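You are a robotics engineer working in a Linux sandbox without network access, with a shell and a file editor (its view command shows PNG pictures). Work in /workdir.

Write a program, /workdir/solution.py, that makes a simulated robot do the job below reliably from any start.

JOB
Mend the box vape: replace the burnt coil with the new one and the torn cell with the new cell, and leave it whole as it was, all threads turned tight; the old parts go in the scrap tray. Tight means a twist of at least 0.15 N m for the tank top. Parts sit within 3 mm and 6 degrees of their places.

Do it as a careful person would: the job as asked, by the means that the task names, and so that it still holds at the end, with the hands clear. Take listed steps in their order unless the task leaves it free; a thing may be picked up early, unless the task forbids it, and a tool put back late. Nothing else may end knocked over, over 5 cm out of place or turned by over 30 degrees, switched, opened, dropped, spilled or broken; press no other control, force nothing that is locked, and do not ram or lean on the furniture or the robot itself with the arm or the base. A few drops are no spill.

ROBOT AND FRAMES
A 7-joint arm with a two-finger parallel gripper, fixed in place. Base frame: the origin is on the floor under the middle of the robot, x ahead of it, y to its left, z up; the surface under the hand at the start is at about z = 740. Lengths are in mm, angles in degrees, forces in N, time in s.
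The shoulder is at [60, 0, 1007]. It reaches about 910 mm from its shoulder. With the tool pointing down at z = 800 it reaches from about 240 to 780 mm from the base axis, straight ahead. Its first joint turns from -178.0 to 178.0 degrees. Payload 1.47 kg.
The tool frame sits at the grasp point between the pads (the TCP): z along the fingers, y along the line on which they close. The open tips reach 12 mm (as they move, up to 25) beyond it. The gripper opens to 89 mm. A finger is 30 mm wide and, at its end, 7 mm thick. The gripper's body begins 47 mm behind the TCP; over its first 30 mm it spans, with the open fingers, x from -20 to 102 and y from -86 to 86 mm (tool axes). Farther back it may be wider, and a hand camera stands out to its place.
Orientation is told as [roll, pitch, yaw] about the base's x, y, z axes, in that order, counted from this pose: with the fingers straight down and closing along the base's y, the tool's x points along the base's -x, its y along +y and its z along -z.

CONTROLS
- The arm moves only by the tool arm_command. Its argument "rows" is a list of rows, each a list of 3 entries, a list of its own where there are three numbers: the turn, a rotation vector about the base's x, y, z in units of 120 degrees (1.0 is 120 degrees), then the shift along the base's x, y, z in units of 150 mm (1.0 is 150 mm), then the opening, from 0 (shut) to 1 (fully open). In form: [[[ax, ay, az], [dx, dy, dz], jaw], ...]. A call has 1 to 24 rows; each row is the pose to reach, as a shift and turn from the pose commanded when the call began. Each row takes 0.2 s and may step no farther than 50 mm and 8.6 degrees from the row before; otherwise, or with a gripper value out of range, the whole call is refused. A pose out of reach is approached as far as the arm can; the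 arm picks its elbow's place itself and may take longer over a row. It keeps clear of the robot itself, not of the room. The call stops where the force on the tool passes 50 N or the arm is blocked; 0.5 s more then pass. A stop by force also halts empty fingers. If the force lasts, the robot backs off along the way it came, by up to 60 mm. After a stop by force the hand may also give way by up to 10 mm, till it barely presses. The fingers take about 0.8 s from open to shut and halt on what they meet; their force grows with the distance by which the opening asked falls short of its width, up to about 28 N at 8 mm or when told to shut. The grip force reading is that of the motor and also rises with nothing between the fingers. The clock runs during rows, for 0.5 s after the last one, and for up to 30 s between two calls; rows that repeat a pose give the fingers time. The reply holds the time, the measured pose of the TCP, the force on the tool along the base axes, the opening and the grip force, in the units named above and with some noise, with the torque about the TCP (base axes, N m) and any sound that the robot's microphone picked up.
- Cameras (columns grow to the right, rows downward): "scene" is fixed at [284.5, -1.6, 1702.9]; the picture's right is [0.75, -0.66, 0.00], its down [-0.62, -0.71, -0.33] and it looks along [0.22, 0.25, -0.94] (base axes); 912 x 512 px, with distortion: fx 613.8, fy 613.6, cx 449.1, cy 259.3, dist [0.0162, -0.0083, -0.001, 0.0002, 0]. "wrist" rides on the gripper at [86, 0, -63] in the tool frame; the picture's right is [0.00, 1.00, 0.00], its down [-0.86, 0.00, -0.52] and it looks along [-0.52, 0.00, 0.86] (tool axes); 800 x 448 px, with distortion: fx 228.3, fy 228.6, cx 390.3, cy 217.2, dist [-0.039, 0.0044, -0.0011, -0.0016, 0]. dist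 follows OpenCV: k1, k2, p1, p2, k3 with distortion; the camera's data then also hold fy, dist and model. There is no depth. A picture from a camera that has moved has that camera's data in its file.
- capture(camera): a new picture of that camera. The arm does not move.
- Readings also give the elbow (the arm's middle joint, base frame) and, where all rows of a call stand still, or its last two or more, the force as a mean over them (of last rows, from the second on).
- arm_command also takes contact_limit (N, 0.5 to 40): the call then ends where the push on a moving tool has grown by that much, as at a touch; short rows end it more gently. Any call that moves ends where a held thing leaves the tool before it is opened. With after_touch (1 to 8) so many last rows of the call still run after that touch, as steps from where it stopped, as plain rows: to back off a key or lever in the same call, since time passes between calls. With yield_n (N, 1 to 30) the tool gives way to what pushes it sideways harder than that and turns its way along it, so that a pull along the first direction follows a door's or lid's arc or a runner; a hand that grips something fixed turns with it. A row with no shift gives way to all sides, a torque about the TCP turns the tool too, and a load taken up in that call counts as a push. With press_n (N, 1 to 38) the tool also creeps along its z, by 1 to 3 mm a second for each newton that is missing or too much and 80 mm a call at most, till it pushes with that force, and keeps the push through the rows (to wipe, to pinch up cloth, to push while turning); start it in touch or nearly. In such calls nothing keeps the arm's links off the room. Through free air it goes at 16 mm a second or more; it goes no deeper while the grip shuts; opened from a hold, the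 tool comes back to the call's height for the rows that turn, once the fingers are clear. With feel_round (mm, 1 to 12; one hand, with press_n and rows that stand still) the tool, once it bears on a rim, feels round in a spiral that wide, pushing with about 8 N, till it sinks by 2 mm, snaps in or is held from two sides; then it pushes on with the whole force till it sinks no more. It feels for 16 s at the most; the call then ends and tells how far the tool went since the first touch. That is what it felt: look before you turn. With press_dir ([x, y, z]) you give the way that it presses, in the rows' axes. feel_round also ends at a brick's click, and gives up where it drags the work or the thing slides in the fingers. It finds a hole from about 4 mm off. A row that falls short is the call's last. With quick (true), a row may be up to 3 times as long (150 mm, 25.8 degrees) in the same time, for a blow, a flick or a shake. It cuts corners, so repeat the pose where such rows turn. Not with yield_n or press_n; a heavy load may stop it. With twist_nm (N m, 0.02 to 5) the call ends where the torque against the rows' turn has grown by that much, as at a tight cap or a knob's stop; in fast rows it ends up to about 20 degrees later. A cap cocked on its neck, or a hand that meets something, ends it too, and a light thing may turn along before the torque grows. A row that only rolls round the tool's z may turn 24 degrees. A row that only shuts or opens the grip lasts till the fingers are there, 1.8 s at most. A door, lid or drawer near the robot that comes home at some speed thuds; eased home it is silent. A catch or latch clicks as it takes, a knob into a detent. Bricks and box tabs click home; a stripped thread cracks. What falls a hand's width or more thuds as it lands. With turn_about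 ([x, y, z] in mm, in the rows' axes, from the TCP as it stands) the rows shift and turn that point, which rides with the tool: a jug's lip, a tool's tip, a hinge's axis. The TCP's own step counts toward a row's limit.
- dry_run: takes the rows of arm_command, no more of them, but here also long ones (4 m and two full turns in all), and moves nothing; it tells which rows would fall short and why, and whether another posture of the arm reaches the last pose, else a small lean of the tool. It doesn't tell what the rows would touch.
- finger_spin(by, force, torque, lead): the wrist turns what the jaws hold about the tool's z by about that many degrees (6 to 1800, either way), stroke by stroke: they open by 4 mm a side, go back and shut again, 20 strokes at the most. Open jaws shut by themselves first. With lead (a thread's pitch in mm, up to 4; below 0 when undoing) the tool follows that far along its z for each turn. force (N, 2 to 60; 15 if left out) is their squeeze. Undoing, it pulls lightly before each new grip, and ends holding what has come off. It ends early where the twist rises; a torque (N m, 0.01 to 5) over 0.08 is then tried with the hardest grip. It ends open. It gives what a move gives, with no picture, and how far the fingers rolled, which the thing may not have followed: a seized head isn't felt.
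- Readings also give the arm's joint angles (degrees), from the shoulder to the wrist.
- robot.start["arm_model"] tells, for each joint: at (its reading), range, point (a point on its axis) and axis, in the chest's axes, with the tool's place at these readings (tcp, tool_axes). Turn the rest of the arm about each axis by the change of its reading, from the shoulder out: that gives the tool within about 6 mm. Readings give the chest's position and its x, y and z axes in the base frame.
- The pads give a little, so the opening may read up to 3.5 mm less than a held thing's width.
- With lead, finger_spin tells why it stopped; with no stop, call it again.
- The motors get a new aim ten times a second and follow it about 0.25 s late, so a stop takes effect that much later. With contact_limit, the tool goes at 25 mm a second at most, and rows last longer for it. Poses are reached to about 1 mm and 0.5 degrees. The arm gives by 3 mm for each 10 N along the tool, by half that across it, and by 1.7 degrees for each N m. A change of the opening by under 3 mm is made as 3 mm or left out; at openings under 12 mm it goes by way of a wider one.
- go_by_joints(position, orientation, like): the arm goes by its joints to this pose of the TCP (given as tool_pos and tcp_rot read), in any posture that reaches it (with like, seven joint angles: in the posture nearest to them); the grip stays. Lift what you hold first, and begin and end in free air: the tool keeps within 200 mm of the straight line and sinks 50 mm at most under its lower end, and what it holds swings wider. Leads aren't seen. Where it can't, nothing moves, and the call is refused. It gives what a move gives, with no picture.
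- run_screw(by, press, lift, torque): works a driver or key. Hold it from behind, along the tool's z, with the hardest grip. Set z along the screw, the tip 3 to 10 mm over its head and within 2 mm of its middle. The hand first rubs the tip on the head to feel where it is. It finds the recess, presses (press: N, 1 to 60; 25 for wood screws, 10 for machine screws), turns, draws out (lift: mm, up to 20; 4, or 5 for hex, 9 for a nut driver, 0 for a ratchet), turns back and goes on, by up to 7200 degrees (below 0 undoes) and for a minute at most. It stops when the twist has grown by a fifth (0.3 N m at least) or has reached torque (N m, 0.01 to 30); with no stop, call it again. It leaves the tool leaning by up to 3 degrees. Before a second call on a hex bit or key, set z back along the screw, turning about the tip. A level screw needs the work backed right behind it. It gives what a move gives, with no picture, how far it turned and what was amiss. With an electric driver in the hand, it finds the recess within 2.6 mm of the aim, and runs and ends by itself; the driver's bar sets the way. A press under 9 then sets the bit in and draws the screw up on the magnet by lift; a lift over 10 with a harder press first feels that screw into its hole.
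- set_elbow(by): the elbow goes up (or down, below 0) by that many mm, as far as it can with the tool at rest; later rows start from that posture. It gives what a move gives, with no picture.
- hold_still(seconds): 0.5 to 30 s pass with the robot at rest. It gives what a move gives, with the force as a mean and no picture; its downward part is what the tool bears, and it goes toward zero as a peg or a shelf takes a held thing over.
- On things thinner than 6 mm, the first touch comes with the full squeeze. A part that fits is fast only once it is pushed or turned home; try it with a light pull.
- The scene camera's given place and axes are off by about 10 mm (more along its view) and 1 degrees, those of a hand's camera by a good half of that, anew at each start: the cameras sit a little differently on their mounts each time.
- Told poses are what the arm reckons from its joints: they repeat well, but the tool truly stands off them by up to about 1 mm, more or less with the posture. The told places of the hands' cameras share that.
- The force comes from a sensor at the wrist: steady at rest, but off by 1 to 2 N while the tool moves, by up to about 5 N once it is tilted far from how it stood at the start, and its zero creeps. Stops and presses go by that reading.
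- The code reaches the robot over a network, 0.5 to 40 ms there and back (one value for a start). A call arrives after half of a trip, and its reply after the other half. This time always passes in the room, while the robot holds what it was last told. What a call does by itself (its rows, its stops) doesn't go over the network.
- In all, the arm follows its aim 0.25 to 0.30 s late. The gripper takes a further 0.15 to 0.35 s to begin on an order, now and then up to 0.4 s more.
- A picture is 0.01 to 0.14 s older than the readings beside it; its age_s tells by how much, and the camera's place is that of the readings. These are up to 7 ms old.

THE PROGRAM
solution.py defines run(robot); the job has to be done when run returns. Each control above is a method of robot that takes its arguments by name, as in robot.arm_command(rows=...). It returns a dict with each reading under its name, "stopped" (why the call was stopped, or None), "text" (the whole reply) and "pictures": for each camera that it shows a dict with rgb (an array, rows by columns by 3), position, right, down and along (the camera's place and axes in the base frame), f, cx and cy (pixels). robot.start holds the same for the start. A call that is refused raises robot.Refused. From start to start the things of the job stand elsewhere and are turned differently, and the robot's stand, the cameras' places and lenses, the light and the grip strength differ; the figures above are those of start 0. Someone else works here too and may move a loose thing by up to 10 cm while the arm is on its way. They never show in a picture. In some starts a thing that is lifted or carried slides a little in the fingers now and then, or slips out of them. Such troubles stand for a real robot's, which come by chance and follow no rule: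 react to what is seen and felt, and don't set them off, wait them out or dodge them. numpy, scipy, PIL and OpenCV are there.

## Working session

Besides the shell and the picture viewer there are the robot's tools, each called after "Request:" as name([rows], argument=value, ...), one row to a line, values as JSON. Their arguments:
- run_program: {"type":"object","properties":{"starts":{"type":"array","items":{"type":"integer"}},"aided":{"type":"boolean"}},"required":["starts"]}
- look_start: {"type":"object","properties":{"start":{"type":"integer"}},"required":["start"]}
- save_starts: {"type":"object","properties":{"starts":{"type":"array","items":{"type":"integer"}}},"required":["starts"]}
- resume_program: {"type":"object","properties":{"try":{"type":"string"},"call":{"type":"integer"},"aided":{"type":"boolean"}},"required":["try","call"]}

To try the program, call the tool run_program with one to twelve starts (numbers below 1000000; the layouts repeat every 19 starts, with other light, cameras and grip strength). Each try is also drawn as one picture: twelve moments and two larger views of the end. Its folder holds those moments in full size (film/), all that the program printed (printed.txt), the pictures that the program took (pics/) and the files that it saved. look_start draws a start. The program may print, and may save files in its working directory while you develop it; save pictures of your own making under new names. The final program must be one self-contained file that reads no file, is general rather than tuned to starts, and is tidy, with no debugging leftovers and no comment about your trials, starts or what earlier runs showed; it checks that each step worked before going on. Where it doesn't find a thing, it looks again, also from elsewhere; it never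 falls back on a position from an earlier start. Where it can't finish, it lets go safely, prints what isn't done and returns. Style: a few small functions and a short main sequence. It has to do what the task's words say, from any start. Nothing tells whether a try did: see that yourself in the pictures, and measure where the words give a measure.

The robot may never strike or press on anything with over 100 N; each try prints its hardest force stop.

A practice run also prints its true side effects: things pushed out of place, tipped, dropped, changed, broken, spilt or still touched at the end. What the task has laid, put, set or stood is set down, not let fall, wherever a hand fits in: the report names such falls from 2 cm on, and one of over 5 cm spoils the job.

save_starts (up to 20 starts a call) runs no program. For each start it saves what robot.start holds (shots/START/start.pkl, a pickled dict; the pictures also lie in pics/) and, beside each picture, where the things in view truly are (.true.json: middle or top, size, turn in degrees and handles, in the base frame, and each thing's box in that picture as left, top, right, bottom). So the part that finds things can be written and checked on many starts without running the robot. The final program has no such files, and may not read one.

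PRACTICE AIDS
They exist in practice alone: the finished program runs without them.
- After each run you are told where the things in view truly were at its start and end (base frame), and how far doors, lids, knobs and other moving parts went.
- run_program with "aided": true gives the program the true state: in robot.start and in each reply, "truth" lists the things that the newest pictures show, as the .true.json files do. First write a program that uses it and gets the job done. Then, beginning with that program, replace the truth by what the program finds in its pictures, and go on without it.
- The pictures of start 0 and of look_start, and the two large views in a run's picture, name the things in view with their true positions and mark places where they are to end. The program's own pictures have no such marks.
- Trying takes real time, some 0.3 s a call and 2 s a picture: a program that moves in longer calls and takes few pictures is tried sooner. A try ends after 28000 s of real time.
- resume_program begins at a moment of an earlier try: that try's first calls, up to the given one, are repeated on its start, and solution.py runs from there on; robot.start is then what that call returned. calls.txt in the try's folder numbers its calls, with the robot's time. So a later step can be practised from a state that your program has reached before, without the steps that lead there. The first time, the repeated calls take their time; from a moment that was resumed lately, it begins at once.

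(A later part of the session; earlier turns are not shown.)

```bash
cd /workdir; cut -c1-170 runs/025_start19/printed.txt
```

```text
[9.7, 0.2, 9.5, 102.9, -0.1, 77.1, 132.2]
take tank top
   #27 t=25.4 in hand tank glass [-0.5 -0.5 41.2] tilt 0 w 30.5 tcp [569.6 192.9 886.2]
   #27 t=25.4 in hand tank top [-0.5 -0.4 33.2] tilt 0 w 30.5 tcp [569.6 192.9 886.2]
   #28 t=28.8 in hand tank glass [-0.8 -0.2 42. ] tilt 0 w 30.5 tcp [569.2 192.9 887. ]
   #28 t=28.8 in hand tank top [-0.8 -0.1 33. ] tilt 0 w 30.5 tcp [569.2 192.9 887. ]
  undo 308.8 [569.2 192.9 887. ] [ 0.3 -0.1  0.2] [-0.05  0.03  0.02] -138.6
   #29 t=30.1 free tank top [570.0, 193.0, 854.0] -> [570. 193. 854.] tilt 0 w 42.1 tcp [569.2 193.  887. ]
   #34 t=37.6 in hand tank glass [ 0.4 -0.2 41.4] tilt 0 w 30.0 tcp [569.7 193.2 886.4]
   #34 t=37.6 in hand tank top [ 0.3 -0.2 32.4] tilt 0 w 30.0 tcp [569.7 193.2 886.4]
   #35 t=40.8 in hand tank glass [ 0.1  0.2 41.9] tilt 0 w 30.0 tcp [570.  192.9 886.9]
   #35 t=40.8 in hand tank top [ 0.1  0.2 32.9] tilt 0 w 30.0 tcp [570.  192.9 886.9]
  undo 597.5 [570.  192.9 886.9] [-0.4  0.1  0. ] [-0.04  0.   -0.01] -138.2
   #36 t=42.1 free tank top [570.0, 193.0, 854.0] -> [570. 193. 854.] tilt 0 w 42.4 tcp [569.9 193.1 886.9]
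   #41 t=49.6 in hand tank glass [ 0.6  0.1 41.7] tilt 0 w 29.7 tcp [570.2 193.4 886.7]
   #41 t=49.6 in hand tank top [ 0.6  0.1 32.7] tilt 0 w 29.7 tcp [570.2 193.4 886.7]
   #42 t=52.8 in hand tank glass [-0.  -0.3 42.4] tilt 0 w 29.7 tcp [569.9 192.5 887.4]
   #42 t=52.8 in hand tank top [-0.1 -0.4 32.4] tilt 0 w 29.7 tcp [569.9 192.5 887.4]
  undo 885.4 [569.9 192.5 887.4] [-0.3 -0.1  0.1] [-0.08  0.08 -0.02] -137.8
   #43 t=54.2 free tank top [570.0, 192.0, 855.0] -> [570. 192. 855.] tilt 0 w 42.1 tcp [569.9 192.6 887.4]
   #48 t=61.8 in hand tank glass [ 1.4 -0.1 42.5] tilt 0 w 30.0 tcp [570.3 193.2 887.5]
   #48 t=61.8 in hand tank top [ 0.4  0.3 32.5] tilt 0 w 30.0 tcp [570.3 193.2 887.5]
   #49 t=64.4 in hand tank glass [ 0.3 -0.  42.9] tilt 0 w 30.0 tcp [570.1 192.9 887.9]
   #49 t=64.4 in hand tank top [ 0.2 -0.  32.9] tilt 0 w 30.0 tcp [570.1 192.9 887.9]
  undo 1110.0 [570.1 192.9 887.9] [ 0.5 -0.2  0.5] [0.05 0.08 0.  ] -80.0
   #50 t=65.6 in hand tank glass [ 0.6  0.2 47. ] tilt 0 w 30.0 tcp [570.  192.5 892. ]
   #50 t=65.6 in hand tank top [ 0.6  0.2 33. ] tilt 0 w 30.0 tcp [570.  192.5 892. ]
  lift [ 0.2  0.2 -0.3]
put tank top [490. 165.]
yaw -11.0 clear 13.8
  touch -0.10000000000002274
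   #57 t=74.7 free tank top [490.0, 167.0, 760.0] -> [489. 166. 760.] tilt 0 w 44.0 tcp [489.9 166.3 792.8]
take tank glass
   #70 t=88.1 in hand tank glass [ 0.1 -0.4 18.9] tilt 0 w 30.5 tcp [569.5 193.1 863.9]
   #70 t=88.1 in hand cell cap [36.1 -0.4 32.9] tilt 0 w 30.5 tcp [569.5 193.1 863.9]
   #70 t=88.1 in hand burnt coil [ 0.1 -0.4 26.9] tilt 0 w 30.5 tcp [569.5 193.1 863.9]
   #71 t=89.5 in hand tank glass [-0.1  0.2 19.1] tilt 0 w 30.5 tcp [569.1 192.9 889.1]
   #71 t=89.5 in hand burnt coil [-0.1 -0.7 52.1] tilt 0 w 30.5 tcp [569.1 192.9 889.1]
put tank glass [470.  95.]
yaw 91.0 clear 15.0
   #72 t=90.5 in hand tank glass [-0.5  0.3 19.3] tilt 0 w 30.5 tcp [569.3 192.5 930.3]
  touch -0.39999999999997726
   #77 t=97.3 free tank glass [471.0, 96.0, 755.0] -> [471.  96. 755.] tilt 0 w 44.3 tcp [470.5  95.4 773.6]
take burnt coil
   #85 t=104.8 in hand cell cap [36.   0.  29.6] tilt 0 w 12.7 tcp [569.9 193.1 860.5]
   #85 t=104.8 in hand burnt coil [ 0.  -0.  23.5] tilt 0 w 12.7 tcp [569.9 193.1 860.5]
   #86 t=106.0 in hand cell cap [36.2  0.5 41.4] tilt 0 w 12.7 tcp [570.4 193.3 872.3]
   #86 t=106.0 in hand burnt coil [-0.8 -0.5 23.3] tilt 0 w 12.7 tcp [570.4 193.3 872.3]
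put burnt coil [560. -37.]
yaw 86.0 clear -5.5
   #90 t=110.3 in hand scrap tray [-21.6   1.8  39.1] tilt 0 w 12.7 tcp [560.3 -36.8 789. ]
   #91 t=112.7 in hand burnt coil [-0.5 -0.4 23.4] tilt 0 w 12.7 tcp [560.6 -36.6 779.4]
   #91 t=112.7 in hand scrap tray [-21.4   2.   29.5] tilt 0 w 12.7 tcp [560.6 -36.6 779.4]
  touch -0.10000000000002274
   #92 t=114.0 free scrap tray [560.0, -15.0, 750.0] -> [560. -15. 750.] tilt 0 w 26.7 tcp [559.8 -37.2 779.4]
pick new coil
yaw 1.0 clear 14.2
   #107 t=129.8 in hand new coil [ 0.7  0.1 22.9] tilt 0 w 12.7 tcp [487.7 297.  774.9]
seat new coil
   #112 t=137.0 in hand cell cap [37.1 -0.7 43.3] tilt 0 w 12.7 tcp [569.3 194.2 874.2]
   #113 t=138.0 in hand new coil [ 1.2 -0.7 22.4] tilt 0 w 12.7 tcp [570.3 192.2 875.4]
   #113 t=138.0 in hand cell cap [35.1  0.2 44.5] tilt 0 w 12.7 tcp [570.3 192.2 875.4]
   #114 t=138.9 in hand new coil [ 0.3 -0.1 23.1] tilt 0 w 12.7 tcp [569.9 193.3 874.1]
   #114 t=138.9 in hand cell cap [36.2 -0.1 43.2] tilt 0 w 12.7 tcp [569.9 193.3 874.1]
   #115 t=138.9 in hand new coil [ 0.3 -0.1 23.1] tilt 0 w 12.7 tcp [569.9 193.3 874.1]
   #115 t=138.9 in hand cell cap [36.2 -0.1 43.2] tilt 0 w 12.7 tcp [569.9 193.3 874.1]
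   #116 t=141.1 in hand new coil [ 0.4  0.4 22.7] tilt 0 w 12.7 tcp [570.4 193.4 859.7]
   #116 t=141.1 in hand cell cap [36.3  0.4 28.8] tilt 0 w 12.7 tcp [570.4 193.4 859.7]
  probe 0 0 -0.8
   #117 t=142.5 free cell cap [570.0, 157.0, 831.0] -> [570. 157. 831.] tilt 0 w 26.7 tcp [570.4 193.4 859.7]
pick tank glass
yaw 92.0 clear 15.0
   #130 t=153.7 in hand tank glass [ 0.1  0.3 19.3] tilt 0 w 30.5 tcp [471.3  96.1 774.3]
seat tank glass
   #134 t=157.6 in hand new coil [-0.1 -0.2 47.8] tilt 0 w 30.5 tcp [569.8 192.7 884.8]
   #134 t=157.6 in hand tank glass [ 0.8 -0.2 19.8] tilt 0 w 30.5 tcp [569.8 192.7 884.8]
   #135 t=157.6 in hand new coil [-0.1 -0.2 47.8] tilt 0 w 30.5 tcp [569.8 192.7 884.8]
   #135 t=157.6 in hand tank glass [ 0.8 -0.2 19.8] tilt 0 w 30.5 tcp [569.8 192.7 884.8]
   #136 t=160.4 in hand new coil [-0.3  0.1 27.1] tilt 0 w 30.0 tcp [570.1 192.6 864.1]
   #136 t=160.4 in hand tank glass [ 0.7  0.1 19.1] tilt 0 w 30.0 tcp [570.1 192.6 864.1]
   #136 t=160.4 in hand cell cap [35.7 -0.1 33. ] tilt 0 w 30.0 tcp [570.1 192.6 864.1]
  probe 0 0 0.1
   #137 t=162.2 free cell cap [570.0, 157.0, 831.0] -> [570. 157. 831.] tilt 0 w 44.0 tcp [570.1 192.6 864.1]
pick tank top
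yaw -11.0 clear 13.6
   #152 t=176.5 in hand tank top [-0.5  0.2 32.8] tilt 0 w 30.0 tcp [488.5 165.8 792.8]
seat tank top
   #156 t=180.2 in hand tank glass [-1.2 -1.3 69.9] tilt 0 w 30.0 tcp [569.1 193.4 914.9]
   #156 t=180.2 in hand tank top [-1.  -0.3 32.9] tilt 0 w 30.0 tcp [569.1 193.4 914.9]
   #158 t=182.1 in hand tank glass [-0.8 -0.4 69.9] tilt 0 w 30.0 tcp [569.3 192.5 914.9]
   #158 t=182.1 in hand tank top [-0.8 -0.4 32.9] tilt 0 w 30.0 tcp [569.3 192.5 914.9]
   #159 t=182.1 in hand tank glass [-0.8 -0.4 69.9] tilt 0 w 30.0 tcp [569.3 192.5 914.9]
   #159 t=182.1 in hand tank top [-0.8 -0.4 32.9] tilt 0 w 30.0 tcp [569.3 192.5 914.9]
   #160 t=185.3 in hand new coil [-0.9 -0.5 50.7] tilt 0 w 30.0 tcp [569.2 192.7 887.7]
   #160 t=185.3 in hand tank glass [-0.9 -0.5 42.7] tilt 0 w 30.0 tcp [569.2 192.7 887.7]
   #160 t=185.3 in hand tank top [-0.7  0.5 32.7] tilt 0 w 30.0 tcp [569.2 192.7 887.7]
  probe 0 0 -0.8
   #161 t=186.1 in hand new coil [-0.9 -0.6 50.7] tilt 0 w 30.0 tcp [569.3 192.8 887.7]
   #161 t=186.1 in hand tank glass [-0.9 -0.6 42.7] tilt 0 w 30.0 tcp [569.3 192.8 887.7]
   #161 t=186.1 in hand tank top [-0.7  0.4 32.7] tilt 0 w 30.0 tcp [569.3 192.8 887.7]
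   #162 t=189.2 in hand new coil [ 0.2 -0.5 50.2] tilt 0 w 30.0 tcp [569.5 192.4 887.2]
   #162 t=189.2 in hand tank glass [ 0.2 -0.5 42.2] tilt 0 w 30.0 tcp [569.5 192.4 887.2]
   #162 t=189.2 in hand tank top [-0.7 -0.2 32.2] tilt 0 w 30.0 tcp [569.5 192.4 887.2]
  turn 276.7 [569.5 192.4 887.2] [-0.5  0.5  2.9] [-0.06 -0.04  0.02] 134.6
   #163 t=190.6 free tank top [570.0, 193.0, 855.0] -> [570. 193. 855.] tilt 0 w 42.1 tcp [569.7 192.6 885.5]
   #168 t=198.3 in hand new coil [ 0.9 -0.8 50. ] tilt 0 w 30.5 tcp [570.9 192.6 887. ]
   #168 t=198.3 in hand tank glass [ 0.9 -0.8 42. ] tilt 0 w 30.5 tcp [570.9 192.6 887. ]
   #168 t=198.3 in hand tank top [ 0.9  0.2 32. ] tilt 0 w 30.5 tcp [570.9 192.6 887. ]
   #169 t=199.0 in hand new coil [ 0.9 -0.8 50. ] tilt 0 w 30.5 tcp [570.9 192.6 887. ]
   #169 t=199.0 in hand tank glass [ 0.9 -0.8 42. ] tilt 0 w 30.5 tcp [570.9 192.6 887. ]
   #169 t=199.0 in hand tank top [ 0.9  0.2 32. ] tilt 0 w 30.5 tcp [570.9 192.6 887. ]
   #170 t=202.2 in hand new coil [ 2.2 -0.3 49.5] tilt 0 w 30.5 tcp [570.5 194.2 886.5]
   #170 t=202.2 in hand tank glass [ 2.2 -0.3 41.5] tilt 0 w 30.5 tcp [570.5 194.2 886.5]
   #170 t=202.2 in hand tank top [ 1.2  0.1 32.5] tilt 0 w 30.5 tcp [570.5 194.2 886.5]
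  turn 560.3 [570.5 194.2 886.5] [-0.8  2.7  2.8] [0.1  0.14 0.02] 134.2
   #171 t=203.8 free tank top [570.0, 193.0, 854.0] -> [570. 192. 854.] tilt 0 w 42.4 tcp [570.5 192.6 885.4]
   #176 t=211.5 in hand new coil [ 0.1 -0.  50.3] tilt 0 w 30.5 tcp [570.2 193.2 887.3]
   #176 t=211.5 in hand tank glass [ 0.1 -0.1 42.3] tilt 0 w 30.5 tcp [570.2 193.2 887.3]
   #176 t=211.5 in hand tank top [ 0.1 -0.1 33.3] tilt 0 w 30.5 tcp [570.2 193.2 887.3]
   #177 t=212.2 in hand new coil [ 0.2 -0.  50.3] tilt 0 w 30.5 tcp [570.3 193.2 887.3]
   #177 t=212.2 in hand tank glass [ 0.2 -0.1 42.3] tilt 0 w 30.5 tcp [570.3 193.2 887.3]
   #177 t=212.2 in hand tank top [ 0.2 -0.1 33.3] tilt 0 w 30.5 tcp [570.3 193.2 887.3]
   #178 t=215.4 in hand new coil [ 0.1 -0.3 49.7] tilt 0 w 30.5 tcp [569.8 193.3 886.7]
   #178 t=215.4 in hand tank glass [ 0.2 -0.3 41.7] tilt 0 w 30.5 tcp [569.8 193.3 886.7]
   #178 t=215.4 in hand tank top [ 0.2 -0.3 33.7] tilt 0 w 30.5 tcp [569.8 193.3 886.7]
  turn 844.1999999999999 [569.8 193.3 886.7] [-0.4 -0.6  3.1] [ 0.01 -0.03  0.02] 134.5
   #179 t=217.0 free tank top [570.0, 193.0, 853.0] -> [570. 193. 853.] tilt 0 w 42.1 tcp [569.9 193.7 885.3]
   #183 t=224.0 in hand new coil [-0.  -0.4 49.4] tilt 0 w 30.0 tcp [569.9 193.3 886.4]
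   #183 t=224.0 in hand tank glass [-0.  -0.4 41.4] tilt 0 w 30.0 tcp [569.9 193.3 886.4]
   #183 t=224.0 in hand tank top [-0.1 -0.4 33.4] tilt 0 w 30.0 tcp [569.9 193.3 886.4]
   #184 t=224.8 in hand new coil [-0.1 -0.4 49.4] tilt 0 w 30.0 tcp [569.9 193.3 886.4]
   #184 t=224.8 in hand tank glass [-0.1 -0.4 41.4] tilt 0 w 30.0 tcp [569.9 193.3 886.4]
   #184 t=224.8 in hand tank top [-0.1 -0.4 33.4] tilt 0 w 30.0 tcp [569.9 193.3 886.4]
   #185 t=227.0 in hand new coil [ 0.2 -0.1 49.1] tilt 0 w 30.0 tcp [569.8 193.1 886.1]
   #185 t=227.0 in hand tank glass [ 0.2 -0.  41.1] tilt 0 w 30.0 tcp [569.8 193.1 886.1]
   #185 t=227.0 in hand tank top [ 0.2 -0.  33.1] tilt 0 w 30.0 tcp [569.8 193.1 886.1]
  turn 1020.5 [569.8 193.1 886.1] [ 0.  -0.1  3.3] [-0.01 -0.09  0.02] 32.1
   #186 t=230.6 STOP stopped in row 14: the torque grew by the amount asked; the commanded pose is now the measured one [569.9, 192.6, 886.1] [0.1, 0.8, 0.9]
   #186 t=230.6 in hand new coil [-0.1 -0.3 49.1] tilt 0 w 30.0 tcp [569.9 192.6 886.1]
   #186 t=230.6 in hand tank glass [-0.1 -0.3 41.1] tilt 0 w 30.0 tcp [569.9 192.6 886.1]
   #186 t=230.6 in hand tank top [-0.1 -0.3 33.1] tilt 0 w 30.0 tcp [569.9 192.6 886.1]
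  turn 1113.4 [569.9 192.6 886.1] [0.1 0.8 0.9] [-0.02 -0.04 -0.02] 80.0
   #187 t=231.4 in hand new coil [ 0.5  0.5 49.1] tilt 0 w 30.0 tcp [570.2 192.5 886.1]
   #187 t=231.4 in hand tank glass [ 0.4  0.5 41.1] tilt 0 w 30.0 tcp [570.2 192.5 886.1]
   #187 t=231.4 in hand tank top [ 0.4  0.5 33.1] tilt 0 w 30.0 tcp [570.2 192.5 886.1]
  tight 0.16
   #188 t=232.2 in hand new coil [ 0.5  0.5 49.1] tilt 0 w 30.0 tcp [570.2 192.5 886.1]
   #188 t=232.2 in hand tank glass [ 0.4  0.5 41.1] tilt 0 w 30.0 tcp [570.2 192.5 886.1]
   #188 t=232.2 in hand tank top [-0.4 -0.1 33.1] tilt 0 w 30.0 tcp [570.2 192.5 886.1]
  tight 0.19
   #189 t=232.9 in hand new coil [ 0.5  0.4 49.1] tilt 0 w 30.0 tcp [570.2 192.5 886.1]
   #189 t=232.9 in hand tank glass [ 0.5  0.4 41.1] tilt 0 w 30.0 tcp [570.2 192.5 886.1]
   #189 t=232.9 in hand tank top [-0.4 -0.2 33.1] tilt 0 w 30.0 tcp [570.2 192.5 886.1]
  tight 0.23
   #190 t=233.7 in hand new coil [ 0.4  0.4 49.1] tilt 0 w 30.0 tcp [570.3 192.5 886.1]
   #190 t=233.7 in hand tank glass [ 0.4  0.4 41.1] tilt 0 w 30.0 tcp [570.3 192.5 886.1]
   #190 t=233.7 in hand tank top [-0.5 -0.1 33.1] tilt 0 w 30.0 tcp [570.3 192.5 886.1]
  tight 0.26
   #191 t=234.5 in hand new coil [ 0.5  0.4 49.1] tilt 0 w 30.0 tcp [570.3 192.5 886.1]
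   #191 t=234.5 in hand tank glass [ 0.4  0.4 41.1] tilt 0 w 30.0 tcp [570.3 192.5 886.1]
   #191 t=234.5 in hand tank top [-0.5 -0.  33.1] tilt 0 w 30.0 tcp [570.3 192.5 886.1]
  tight 0.31
   #192 t=236.1 free tank top [570.0, 193.0, 853.0] -> [570. 192. 853.] tilt 0 w 44.3 tcp [570.3 192.4 886.1]
take cell cap
   #203 t=247.2 in hand new coil [-35.5  -1.3  12.3] tilt 0 w 27.5 tcp [569.8 156.5 849.2]
   #203 t=247.2 in hand tank glass [-35.5  -0.3   4.3] tilt 0 w 27.5 tcp [569.8 156.5 849.2]
   #203 t=247.2 in hand cell cap [-0.4 -0.2 18.2] tilt 0 w 27.5 tcp [569.8 156.5 849.2]
   #204 t=247.9 in hand new coil [-35.5  -0.5  12.3] tilt 0 w 27.5 tcp [569.6 156.5 849.2]
   #204 t=247.9 in hand tank glass [-35.5  -0.5   4.3] tilt 0 w 27.5 tcp [569.6 156.5 849.2]
   #204 t=247.9 in hand cell cap [-0.4 -0.4 18.2] tilt 0 w 27.5 tcp [569.6 156.5 849.2]
   #205 t=248.7 in hand new coil [-36.4  -0.8  12.4] tilt 0 w 27.5 tcp [570.3 156.6 849.3]
   #205 t=248.7 in hand tank glass [-36.4  -0.8   4.4] tilt 0 w 27.5 tcp [570.3 156.6 849.3]
   #205 t=248.7 in hand cell cap [-0.4  0.3 18.3] tilt 0 w 27.5 tcp [570.3 156.6 849.3]
   #206 t=249.5 in hand new coil [-36.4  -0.4  12.6] tilt 1 w 27.5 tcp [572.  156.6 849.5]
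   #206 t=249.5 in hand tank glass [-36.4  -0.3   4.6] tilt 1 w 27.5 tcp [572.  156.6 849.5]
   #206 t=249.5 in hand cell cap [-0.3 -0.3 18.5] tilt 1 w 27.5 tcp [572.  156.6 849.5]
   #207 t=250.3 in hand new coil [-36.3  -0.1  12.6] tilt 2 w 27.5 tcp [573.5 156.7 849.5]
   #207 t=250.3 in hand tank glass [-36.3  -0.8   4.5] tilt 2 w 27.5 tcp [573.5 156.7 849.5]
   #207 t=250.3 in hand cell cap [-0.3 -0.1 18.5] tilt 2 w 27.5 tcp [573.5 156.7 849.5]
   #208 t=251.0 in hand new coil [-35.9  -0.5  12. ] tilt 4 w 27.5 tcp [575.3 157.1 849.9]
   #208 t=251.0 in hand tank glass [-35.9  -0.1   4. ] tilt 3 w 27.5 tcp [575.3 157.1 849.9]
   #208 t=251.0 in hand cell cap [ 0.1  0.3 17.9] tilt 3 w 27.5 tcp [575.3 157.1 849.9]
   #209 t=251.8 in hand new coil [-36.3  -1.   12.2] tilt 4 w 27.5 tcp [576.  156.7 850.1]
   #209 t=251.8 in hand tank glass [-36.3  -0.5   4.2] tilt 4 w 27.5 tcp [576.  156.7 850.1]
   #209 t=251.8 in hand cell cap [-0.2 -0.1 18.1] tilt 4 w 27.5 tcp [576.  156.7 850.1]
   #210 t=252.6 in hand new coil [-36.3  -0.6  12.1] tilt 4 w 27.5 tcp [576.4 156.7 850. ]
   #210 t=252.6 in hand tank glass [-36.3  -0.1   4.1] tilt 4 w 27.5 tcp [576.4 156.7 850. ]
   #210 t=252.6 in hand cell cap [-0.2  0.1 18.1] tilt 4 w 27.5 tcp [576.4 156.7 850. ]
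   #211 t=253.4 in hand new coil [-36.3  -0.5  12.1] tilt 4 w 27.5 tcp [576.5 156.7 850. ]
   #211 t=253.4 in hand tank glass [-36.3   0.    4.1] tilt 4 w 27.5 tcp [576.5 156.7 850. ]
   #211 t=253.4 in hand cell cap [-0.2  0.2 18.1] tilt 4 w 27.5 tcp [576.5 156.7 850. ]
   #212 t=254.2 in hand new coil [-36.2  -0.4  12.1] tilt 4 w 27.5 tcp [576.8 156.8 850. ]
< truncated lines 194-199 >
...7.5 tcp [576.7 156.8 850. ]
   #214 t=255.7 in hand tank glass [-36.2   0.1   4.1] tilt 4 w 27.5 tcp [576.7 156.8 850. ]
   #214 t=255.7 in hand cell cap [-0.1  0.3 18.1] tilt 4 w 27.5 tcp [576.7 156.8 850. ]
   #215 t=256.5 in hand new coil [-36.1  -0.5  12.1] tilt 4 w 27.5 tcp [576.7 156.9 850. ]
   #215 t=256.5 in hand tank glass [-36.1   0.1   4.1] tilt 4 w 27.5 tcp [576.7 156.9 850. ]
   #215 t=256.5 in hand cell cap [-0.1  0.3 18.1] tilt 4 w 27.5 tcp [576.7 156.9 850. ]
   #216 t=257.2 in hand new coil [-36.1  -0.5  12.2] tilt 4 w 27.5 tcp [576.7 156.9 850.1]
   #216 t=257.2 in hand tank glass [-36.1   0.1   4.2] tilt 4 w 27.5 tcp [576.7 156.9 850.1]
   #216 t=257.2 in hand cell cap [-0.1  0.3 18.2] tilt 4 w 27.5 tcp [576.7 156.9 850.1]
   #217 t=258.0 heard: pop
   #217 t=258.0 in hand new coil [-36.1   0.9  17.3] tilt 4 w 27.5 tcp [578.5 156.9 855.1]
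   #217 t=258.0 in hand tank glass [-36.1   1.5   9.4] tilt 4 w 27.5 tcp [578.5 156.9 855.1]
   #217 t=258.0 in hand tank top [-36.1   1.2   1.3] tilt 4 w 27.5 tcp [578.5 156.9 855.1]
   #217 t=258.0 in hand cell cap [-0.   0.1 18.2] tilt 4 w 27.5 tcp [578.5 156.9 855.1]
  pop 4 [-7.2  0.1 -4.6]
   #218 t=259.6 in hand new coil [-36.2   1.7  22.7] tilt 1 w 27.5 tcp [572.6 156.8 859.8]
   #218 t=259.6 in hand tank glass [-36.2   1.7  14.7] tilt 1 w 27.5 tcp [572.6 156.8 859.8]
   #218 t=259.6 in hand tank top [-36.2   1.7   6.7] tilt 1 w 27.5 tcp [572.6 156.8 859.8]
   #218 t=259.6 in hand cell cap [-0.2 -0.3 18.8] tilt 0 w 27.5 tcp [572.6 156.8 859.8]
   #219 t=261.0 in hand new coil [-36.2  -0.3  42.8] tilt 0 w 27.5 tcp [569.6 156.5 879.5]
   #219 t=261.0 in hand tank glass [-36.3  -0.3  34.8] tilt 0 w 27.5 tcp [569.6 156.5 879.5]
   #219 t=261.0 in hand tank top [-36.3  -0.3  26.8] tilt 0 w 27.5 tcp [569.6 156.5 879.5]
   #219 t=261.0 in hand cell cap [-0.4 -0.4 18.5] tilt 0 w 27.5 tcp [569.6 156.5 879.5]
put cell cap [490. 165.]
yaw -11.0 clear 8.1
  touch -0.10000000000002274
   #226 t=273.5 free cell cap [492.0, 165.0, 751.0] -> [492. 165. 750.] tilt 0 w 41.6 tcp [490.3 164.4 767.7]
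take torn cell
   #239 t=287.6 in hand new coil [-35.6   0.5  10.3] tilt 0 w 18.1 tcp [570.3 157.3 847.1]
   #239 t=287.6 in hand tank glass [-35.7   0.4   2.3] tilt 0 w 18.1 tcp [570.3 157.3 847.1]
   #239 t=287.6 in hand torn cell [ 0.6  0.5 43.1] tilt 1 w 18.1 tcp [570.3 157.3 847.1]
   #240 t=289.4 in hand tank top [-35.6   1.5  50. ] tilt 0 w 18.1 tcp [570.1 157.  902.8]
   #240 t=289.4 in hand torn cell [ 1.3  0.3 43.8] tilt 1 w 18.1 tcp [570.1 157.  902.8]
put torn cell [560.   7.]
yaw 91.0 clear 15.0
  touch 0.0
   #246 t=297.0 free torn cell [560.0, 6.0, 777.0] -> [559.   6. 776.] tilt 0 w 31.6 tcp [560.1   6.9 820.5]
pick new cell
yaw 90.0 clear 15.0
   #260 t=309.4 in hand new cell [-0.2 -0.3 43.7] tilt 0 w 18.1 tcp [602.  353.7 816.7]
seat new cell
   #264 t=314.4 in hand tank top [-36.7   0.5  49.5] tilt 0 w 18.1 tcp [569.3 156.3 902.5]
   #265 t=316.2 in hand new cell [-0.  -0.2 44.1] tilt 1 w 18.1 tcp [569.7 157.  903.1]
   #265 t=316.2 in hand tank top [-36.    0.8  50.1] tilt 0 w 18.1 tcp [569.7 157.  903.1]
   #266 t=317.1 in hand new cell [-0.2 -0.1 44.2] tilt 1 w 18.1 tcp [570.8 156.8 902.2]
   #266 t=317.1 in hand tank top [-36.2   1.9  49.2] tilt 0 w 18.1 tcp [570.8 156.8 902.2]
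   #267 t=317.1 in hand new cell [-0.2 -0.1 44.2] tilt 1 w 18.1 tcp [570.8 156.8 902.2]
   #267 t=317.1 in hand tank top [-36.2   1.9  49.2] tilt 0 w 18.1 tcp [570.8 156.8 902.2]
   #268 t=322.2 in hand new coil [-36.6   0.1  11.2] tilt 0 w 18.1 tcp [570.1 156.4 848.2]
   #268 t=322.2 in hand tank glass [-36.6   0.1   3.2] tilt 0 w 18.1 tcp [570.1 156.4 848.2]
   #268 t=322.2 in hand new cell [-0.6 -0.8 44.2] tilt 1 w 18.1 tcp [570.1 156.4 848.2]
   #269 t=323.3 in hand new coil [-36.4   0.4  10.9] tilt 0 w 18.1 tcp [570.4 156.6 847.8]
   #269 t=323.3 in hand tank glass [-36.4   0.4   2.9] tilt 0 w 18.1 tcp [570.4 156.6 847.8]
   #269 t=323.3 in hand new cell [-0.3 -0.5 43.8] tilt 0 w 18.1 tcp [570.4 156.6 847.8]
  probe 0 0 0.3
   #270 t=324.6 free new cell [571.0, 157.0, 804.0] -> [571. 157. 803.] tilt 0 w 31.6 tcp [570.4 156.6 847.8]
pick cell cap
yaw -11.0 clear 5.9
   #281 t=335.5 in hand cell cap [ 0.2 -0.  18. ] tilt 0 w 27.5 tcp [492.2 164.9 769. ]
seat cell cap
   #286 t=342.6 in hand new coil [-37.    0.2  32.7] tilt 0 w 27.5 tcp [570.1 156.2 869.9]
   #286 t=342.6 in hand tank glass [-36.9   0.2  24.7] tilt 0 w 27.5 tcp [570.1 156.2 869.9]
   #286 t=342.6 in hand new cell [-1.2 -0.8 66.9] tilt 0 w 27.5 tcp [570.1 156.2 869.9]
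   #286 t=342.6 in hand tank top [-36.9   0.2  16.7] tilt 0 w 27.5 tcp [570.1 156.2 869.9]
   #286 t=342.6 in hand cell cap [ 1.1  0.1 18.9] tilt 0 w 27.5 tcp [570.1 156.2 869.9]
   #287 t=343.6 in hand new coil [-34.8   2.   33.1] tilt 0 w 27.5 tcp [572.  158.1 870. ]
   #287 t=343.6 in hand tank glass [-34.8   2.   25.1] tilt 0 w 27.5 tcp [572.  158.1 870. ]
   #287 t=343.6 in hand new cell [ 1.3  0.9 67. ] tilt 0 w 27.5 tcp [572.  158.1 870. ]
   #287 t=343.6 in hand tank top [-34.8   2.   17.1] tilt 0 w 27.5 tcp [572.  158.1 870. ]
   #287 t=343.6 in hand cell cap [ 1.2 -0.  18. ] tilt 0 w 27.5 tcp [572.  158.1 870. ]
   #288 t=344.5 in hand new coil [-36.7   1.1  33.2] tilt 0 w 27.5 tcp [571.1 156.2 870.1]
   #288 t=344.5 in hand tank glass [-36.7   1.1  25.2] tilt 0 w 27.5 tcp [571.1 156.2 870.1]
   #288 t=344.5 in hand new cell [-0.6 -0.  67.1] tilt 0 w 27.5 tcp [571.1 156.2 870.1]
   #288 t=344.5 in hand tank top [-36.7   1.1  17.2] tilt 0 w 27.5 tcp [571.1 156.2 870.1]
   #288 t=344.5 in hand cell cap [ 0.3  0.1 19.1] tilt 0 w 27.5 tcp [571.1 156.2 870.1]
   #289 t=344.5 in hand new coil [-36.7   1.1  33.2] tilt 0 w 27.5 tcp [571.1 156.2 870.1]
   #289 t=344.5 in hand tank glass [-36.7   1.1  25.2] tilt 0 w 27.5 tcp [571.1 156.2 870.1]
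   #289 t=344.5 in hand new cell [-0.6 -0.  67.1] tilt 0 w 27.5 tcp [571.1 156.2 870.1]
   #289 t=344.5 in hand tank top [-36.7   1.1  17.2] tilt 0 w 27.5 tcp [571.1 156.2 870.1]
   #289 t=344.5 in hand cell cap [ 0.3  0.1 19.1] tilt 0 w 27.5 tcp [571.1 156.2 870.1]
   #290 t=346.1 in hand new coil [-36.3   1.2  26.4] tilt 0 w 27.5 tcp [571.2 156.6 863.3]
   #290 t=346.1 in hand tank glass [-36.3   1.2  18.4] tilt 0 w 27.5 tcp [571.2 156.6 863.3]
   #290 t=346.1 in hand new cell [-0.2  0.1 60.3] tilt 0 w 27.5 tcp [571.2 156.6 863.3]
   #290 t=346.1 in hand tank top [-36.4   1.2  10.4] tilt 0 w 27.5 tcp [571.2 156.6 863.3]
   #290 t=346.1 in hand cell cap [ 0.7  0.2 18.3] tilt 1 w 27.5 tcp [571.2 156.6 863.3]
  probe 0 0 13.3
   #291 t=346.9 in hand new coil [-36.5   0.6  29.6] tilt 0 w 27.5 tcp [570.6 156.4 866.5]
   #291 t=346.9 in hand tank glass [-36.6   0.6  21.6] tilt 0 w 27.5 tcp [570.6 156.4 866.5]
   #291 t=346.9 in hand new cell [-0.5 -0.5 63.5] tilt 0 w 27.5 tcp [570.6 156.4 866.5]
   #291 t=346.9 in hand tank top [-36.6   0.6  13.6] tilt 0 w 27.5 tcp [570.6 156.4 866.5]
   #291 t=346.9 in hand cell cap [ 0.4 -0.4 18.5] tilt 1 w 27.5 tcp [570.6 156.4 866.5]
   #292 t=347.9 in hand new coil [-35.8   2.9  33. ] tilt 0 w 27.5 tcp [573.  157.4 870.2]
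   #292 t=347.9 in hand tank glass [-35.8   2.8  25. ] tilt 0 w 27.5 tcp [573.  157.4 870.2]
   #292 t=347.9 in hand new cell [ 0.   2.2 67.2] tilt 0 w 27.5 tcp [573.  157.4 870.2]
   #292 t=347.9 in hand tank top [-35.7   2.8  17. ] tilt 0 w 27.5 tcp [573.  157.4 870.2]
   #292 t=347.9 in hand cell cap [ 1.3  0.1 19.2] tilt 1 w 27.5 tcp [573.  157.4 870.2]
   #293 t=348.9 in hand new coil [-35.9   2.   33. ] tilt 0 w 27.5 tcp [571.9 157.  869.9]
   #293 t=348.9 in hand tank glass [-35.9   2.   25. ] tilt 0 w 27.5 tcp [571.9 157.  869.9]
   #293 t=348.9 in hand new cell [ 0.2  0.9 66.9] tilt 0 w 27.5 tcp [571.9 157.  869.9]
   #293 t=348.9 in hand tank top [-35.9   2.   17. ] tilt 0 w 27.5 tcp [571.9 157.  869.9]
   #293 t=348.9 in hand cell cap [ 1.1 -0.1 18.9] tilt 1 w 27.5 tcp [571.9 157.  869.9]
   #294 t=349.9 in hand new coil [-35.7   2.5  33.1] tilt 0 w 27.5 tcp [572.4 157.2 870. ]
   #294 t=349.9 in hand tank glass [-35.7   2.5  25.1] tilt 0 w 27.5 tcp [572.4 157.2 870. ]
   #294 t=349.9 in hand new cell [ 0.4  1.4 67. ] tilt 0 w 27.5 tcp [572.4 157.2 870. ]
   #294 t=349.9 in hand tank top [-35.7   2.5  17.1] tilt 0 w 27.5 tcp [572.4 157.2 870. ]
   #294 t=349.9 in hand cell cap [ 1.3 -0.6 19. ] tilt 1 w 27.5 tcp [572.4 157.2 870. ]
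   #295 t=351.4 in hand new coil [-35.5   2.6  27.4] tilt 0 w 27.5 tcp [572.6 157.4 864.3]
   #295 t=351.4 in hand tank glass [-35.5   2.6  19.4] tilt 0 w 27.5 tcp [572.6 157.4 864.3]
   #295 t=351.4 in hand new cell [ 0.6  1.5 61.3] tilt 0 w 27.5 tcp [572.6 157.4 864.3]
   #295 t=351.4 in hand tank top [-35.6   2.6  11.4] tilt 0 w 27.5 tcp [572.6 157.4 864.3]
   #295 t=351.4 in hand cell cap [ 0.5 -0.4 18.3] tilt 1 w 27.5 tcp [572.6 157.4 864.3]
  probe 1.5 0 14.3
   #296 t=352.2 in hand new coil [-35.9   2.8  30.8] tilt 0 w 27.5 tcp [572.7 157.  867.7]
   #296 t=352.2 in hand tank glass [-35.9   2.8  22.8] tilt 0 w 27.5 tcp [572.7 157.  867.7]
   #296 t=352.2 in hand new cell [ 0.2  1.7 64.7] tilt 0 w 27.5 tcp [572.7 157.  867.7]
   #296 t=352.2 in hand tank top [-35.9   2.8  14.8] tilt 0 w 27.5 tcp [572.7 157.  867.7]
   #296 t=352.2 in hand cell cap [ 1.1 -0.3 18.7] tilt 1 w 27.5 tcp [572.7 157.  867.7]
   #297 t=353.1 in hand new coil [-34.8   1.8  33.1] tilt 0 w 27.5 tcp [571.7 158.1 870. ]
   #297 t=353.1 in hand tank glass [-34.8   1.8  25.1] tilt 0 w 27.5 tcp [571.7 158.1 870. ]
   #297 t=353.1 in hand new cell [ 1.3  0.7 67. ] tilt 0 w 27.5 tcp [571.7 158.1 870. ]
   #297 t=353.1 in hand tank top [-34.8   1.8  17.1] tilt 0 w 27.5 tcp [571.7 158.1 870. ]
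   #297 t=353.1 in hand cell cap [ 1.2 -0.3 19. ] tilt 1 w 27.5 tcp [571.7 158.1 870. ]
   #298 t=354.6 in hand new coil [-34.6   1.7  26. ] tilt 0 w 27.5 tcp [571.7 158.3 862.9]
   #298 t=354.6 in hand tank glass [-34.6   1.7  18. ] tilt 0 w 27.5 tcp [571.7 158.3 862.9]
   #298 t=354.6 in hand new cell [ 1.5  0.6 58.9] tilt 0 w 27.5 tcp [571.7 158.3 862.9]
   #298 t=354.6 in hand tank top [-34.7   1.7  10. ] tilt 0 w 27.5 tcp [571.7 158.3 862.9]
   #298 t=354.6 in hand cell cap [ 0.4 -0.3 18.9] tilt 1 w 27.5 tcp [571.7 158.3 862.9]
  probe 1.5 60 12.9
   #299 t=355.4 in hand new coil [-34.9   1.6  29.7] tilt 0 w 27.5 tcp [571.5 158.  866.6]
   #299 t=355.4 in hand tank glass [-34.9   1.6  21.7] tilt 0 w 27.5 tcp [571.5 158.  866.6]
   #299 t=355.4 in hand new cell [ 1.2  0.5 63.6] tilt 0 w 27.5 tcp [571.5 158.  866.6]
   #299 t=355.4 in hand tank top [-34.9   1.6  13.7] tilt 0 w 27.5 tcp [571.5 158.  866.6]
   #299 t=355.4 in hand cell cap [ 1.1 -0.5 18.6] tilt 1 w 27.5 tcp [571.5 158.  866.6]
   #300 t=356.4 in hand new coil [-34.8   0.1  32.2] tilt 0 w 27.5 tcp [570.2 158.4 869.4]
   #300 t=356.4 in hand tank glass [-34.7   0.1  24.2] tilt 0 w 27.5 tcp [570.2 158.4 869.4]
   #300 t=356.4 in hand new cell [ 1.1 -0.6 66.4] tilt 0 w 27.5 tcp [570.2 158.4 869.4]
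   #300 t=356.4 in hand tank top [-34.7   0.1  16.2] tilt 0 w 27.5 tcp [570.2 158.4 869.4]
   #300 t=356.4 in hand cell cap [ 1.3 -0.7 18.4] tilt 0 w 27.5 tcp [570.2 158.4 869.4]
   #301 t=357.3 in hand new coil [-34.9   0.8  33.7] tilt 0 w 27.5 tcp [570.7 158.  870.6]
   #301 t=357.3 in hand tank glass [-34.9   0.8  25.7] tilt 0 w 27.5 tcp [570.7 158.  870.6]
   #301 t=357.3 in hand new cell [ 1.2 -0.3 67.6] tilt 0 w 27.5 tcp [570.7 158.  870.6]
   #301 t=357.3 in hand tank top [-34.9   0.8  17.7] tilt 0 w 27.5 tcp [570.7 158.  870.6]
   #301 t=357.3 in hand cell cap [ 0.1 -0.3 18.6] tilt 1 w 27.5 tcp [570.7 158.  870.6]
   #302 t=358.3 in hand new coil [-34.5  -0.   32.7] tilt 0 w 27.5 tcp [570.1 158.6 869.8]
   #302 t=358.3 in hand tank glass [-34.5  -0.   24.7] tilt 0 w 27.5 tcp [570.1 158.6 869.8]
   #302 t=358.3 in hand new cell [ 1.4 -1.  66.8] tilt 0 w 27.5 tcp [570.1 158.6 869.8]
   #302 t=358.3 in hand tank top [-34.5   0.   16.7] tilt 0 w 27.5 tcp [570.1 158.6 869.8]
   #302 t=358.3 in hand cell cap [ 0.5  0.1 18.8] tilt 0 w 27.5 tcp [570.1 158.6 869.8]
   #303 t=359.9 in hand new coil [-34.1   0.5  26.5] tilt 0 w 27.5 tcp [570.6 159.  863.6]
   #303 t=359.9 in hand tank glass [-34.1   0.5  18.5] tilt 0 w 27.5 tcp [570.6 159.  863.6]
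   #303 t=359.9 in hand new cell [ 1.8 -0.5 60.6] tilt 0 w 27.5 tcp [570.6 159.  863.6]
   #303 t=359.9 in hand tank top [-34.    0.5  10.5] tilt 0 w 27.5 tcp [570.6 159.  863.6]
   #303 t=359.9 in hand cell cap [ 0.9 -0.4 18.6] tilt 0 w 27.5 tcp [570.6 159.  863.6]
  probe 1.5 120 13.6
   #304 t=360.6 in hand new coil [-34.4  -0.1  29.9] tilt 0 w 27.5 tcp [570.  158.7 867. ]
   #304 t=360.6 in hand tank glass [-34.4  -0.1  21.9] tilt 0 w 27.5 tcp [570.  158.7 867. ]
   #304 t=360.6 in hand new cell [ 1.5 -1.1 64. ] tilt 0 w 27.5 tcp [570.  158.7 867. ]
   #304 t=360.6 in hand tank top [-34.3  -0.1  13.9] tilt 0 w 27.5 tcp [570.  158.7 867. ]
   #304 t=360.6 in hand cell cap [ 0.6 -0.  19. ] tilt 0 w 27.5 tcp [570.  158.7 867. ]
   #305 t=361.6 in hand new coil [-36.1  -0.7  31.9] tilt 0 w 27.5 tcp [569.4 157.  869. ]
   #305 t=361.6 in hand tank glass [-36.1  -0.7  23.9] tilt 0 w 27.5 tcp [569.4 157.  869. ]
   #305 t=361.6 in hand new cell [-0.2 -1.7 66. ] tilt 0 w 27.5 tcp [569.4 157.  869. ]
   #305 t=361.6 in hand tank top [-36.1  -0.7  15.9] tilt 0 w 27.5 tcp [569.4 157.  869. ]
   #305 t=361.6 in hand cell cap [ 0.9 -0.6 19. ] tilt 0 w 27.5 tcp [569.4 157.  869. ]
   #306 t=362.6 in hand new coil [-36.1  -0.8  33.5] tilt 0 w 27.5 tcp [569.3 157.  870.6]
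   #306 t=362.6 in hand tank glass [-36.1  -0.8  25.5] tilt 0 w 27.5 tcp [569.3 157.  870.6]
   #306 t=362.6 in hand new cell [-0.2 -1.8 67.6] tilt 0 w 27.5 tcp [569.3 157.  870.6]
   #306 t=362.6 in hand tank top [-36.1  -0.8  17.5] tilt 0 w 27.5 tcp [569.3 157.  870.6]
   #306 t=362.6 in hand cell cap [ 0.9  0.3 18.6] tilt 0 w 27.5 tcp [569.3 157.  870.6]
   #307 t=363.6 in hand new coil [-36.2  -0.4  33.1] tilt 0 w 27.5 tcp [569.6 156.5 869.8]
   #307 t=363.6 in hand tank glass [-36.3  -0.4  25.1] tilt 0 w 27.5 tcp [569.6 156.5 869.8]
   #307 t=363.6 in hand new cell [ 0.1 -1.3 66.8] tilt 0 w 27.5 tcp [569.6 156.5 869.8]
   #307 t=363.6 in hand tank top [-36.4  -0.4  17.1] tilt 0 w 27.5 tcp [569.6 156.5 869.8]
   #307 t=363.6 in hand cell cap [ 0.7 -0.4 18.8] tilt 1 w 27.5 tcp [569.6 156.5 869.8]
   #308 t=366.2 in hand new coil [-35.5  -0.   13.9] tilt 0 w 27.5 tcp [570.  156.4 850.6]
   #308 t=366.2 in hand tank glass [-35.5  -0.1   5.9] tilt 0 w 27.5 tcp [570.  156.4 850.6]
   #308 t=366.2 in hand new cell [-0.2 -0.9 47.6] tilt 0 w 27.5 tcp [570.  156.4 850.6]
   #308 t=366.2 in hand tank top [-35.6  -0.1  -2.1] tilt 0 w 27.5 tcp [570.  156.4 850.6]
   #308 t=366.2 in hand cell cap [ 0.6  0.  18.6] tilt 1 w 27.5 tcp [570.  156.4 850.6]
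  probe 1.5 180 0.6
   #309 t=367.8 free cell cap [570.0, 156.0, 832.0] -> [570. 156. 832.] tilt 0 w 41.6 tcp [570.  156.4 850.6]
   #324 t=381.1 heard: snap
  press [-4.  -2.6 19.7] [571.3 157.7 865.4]
```

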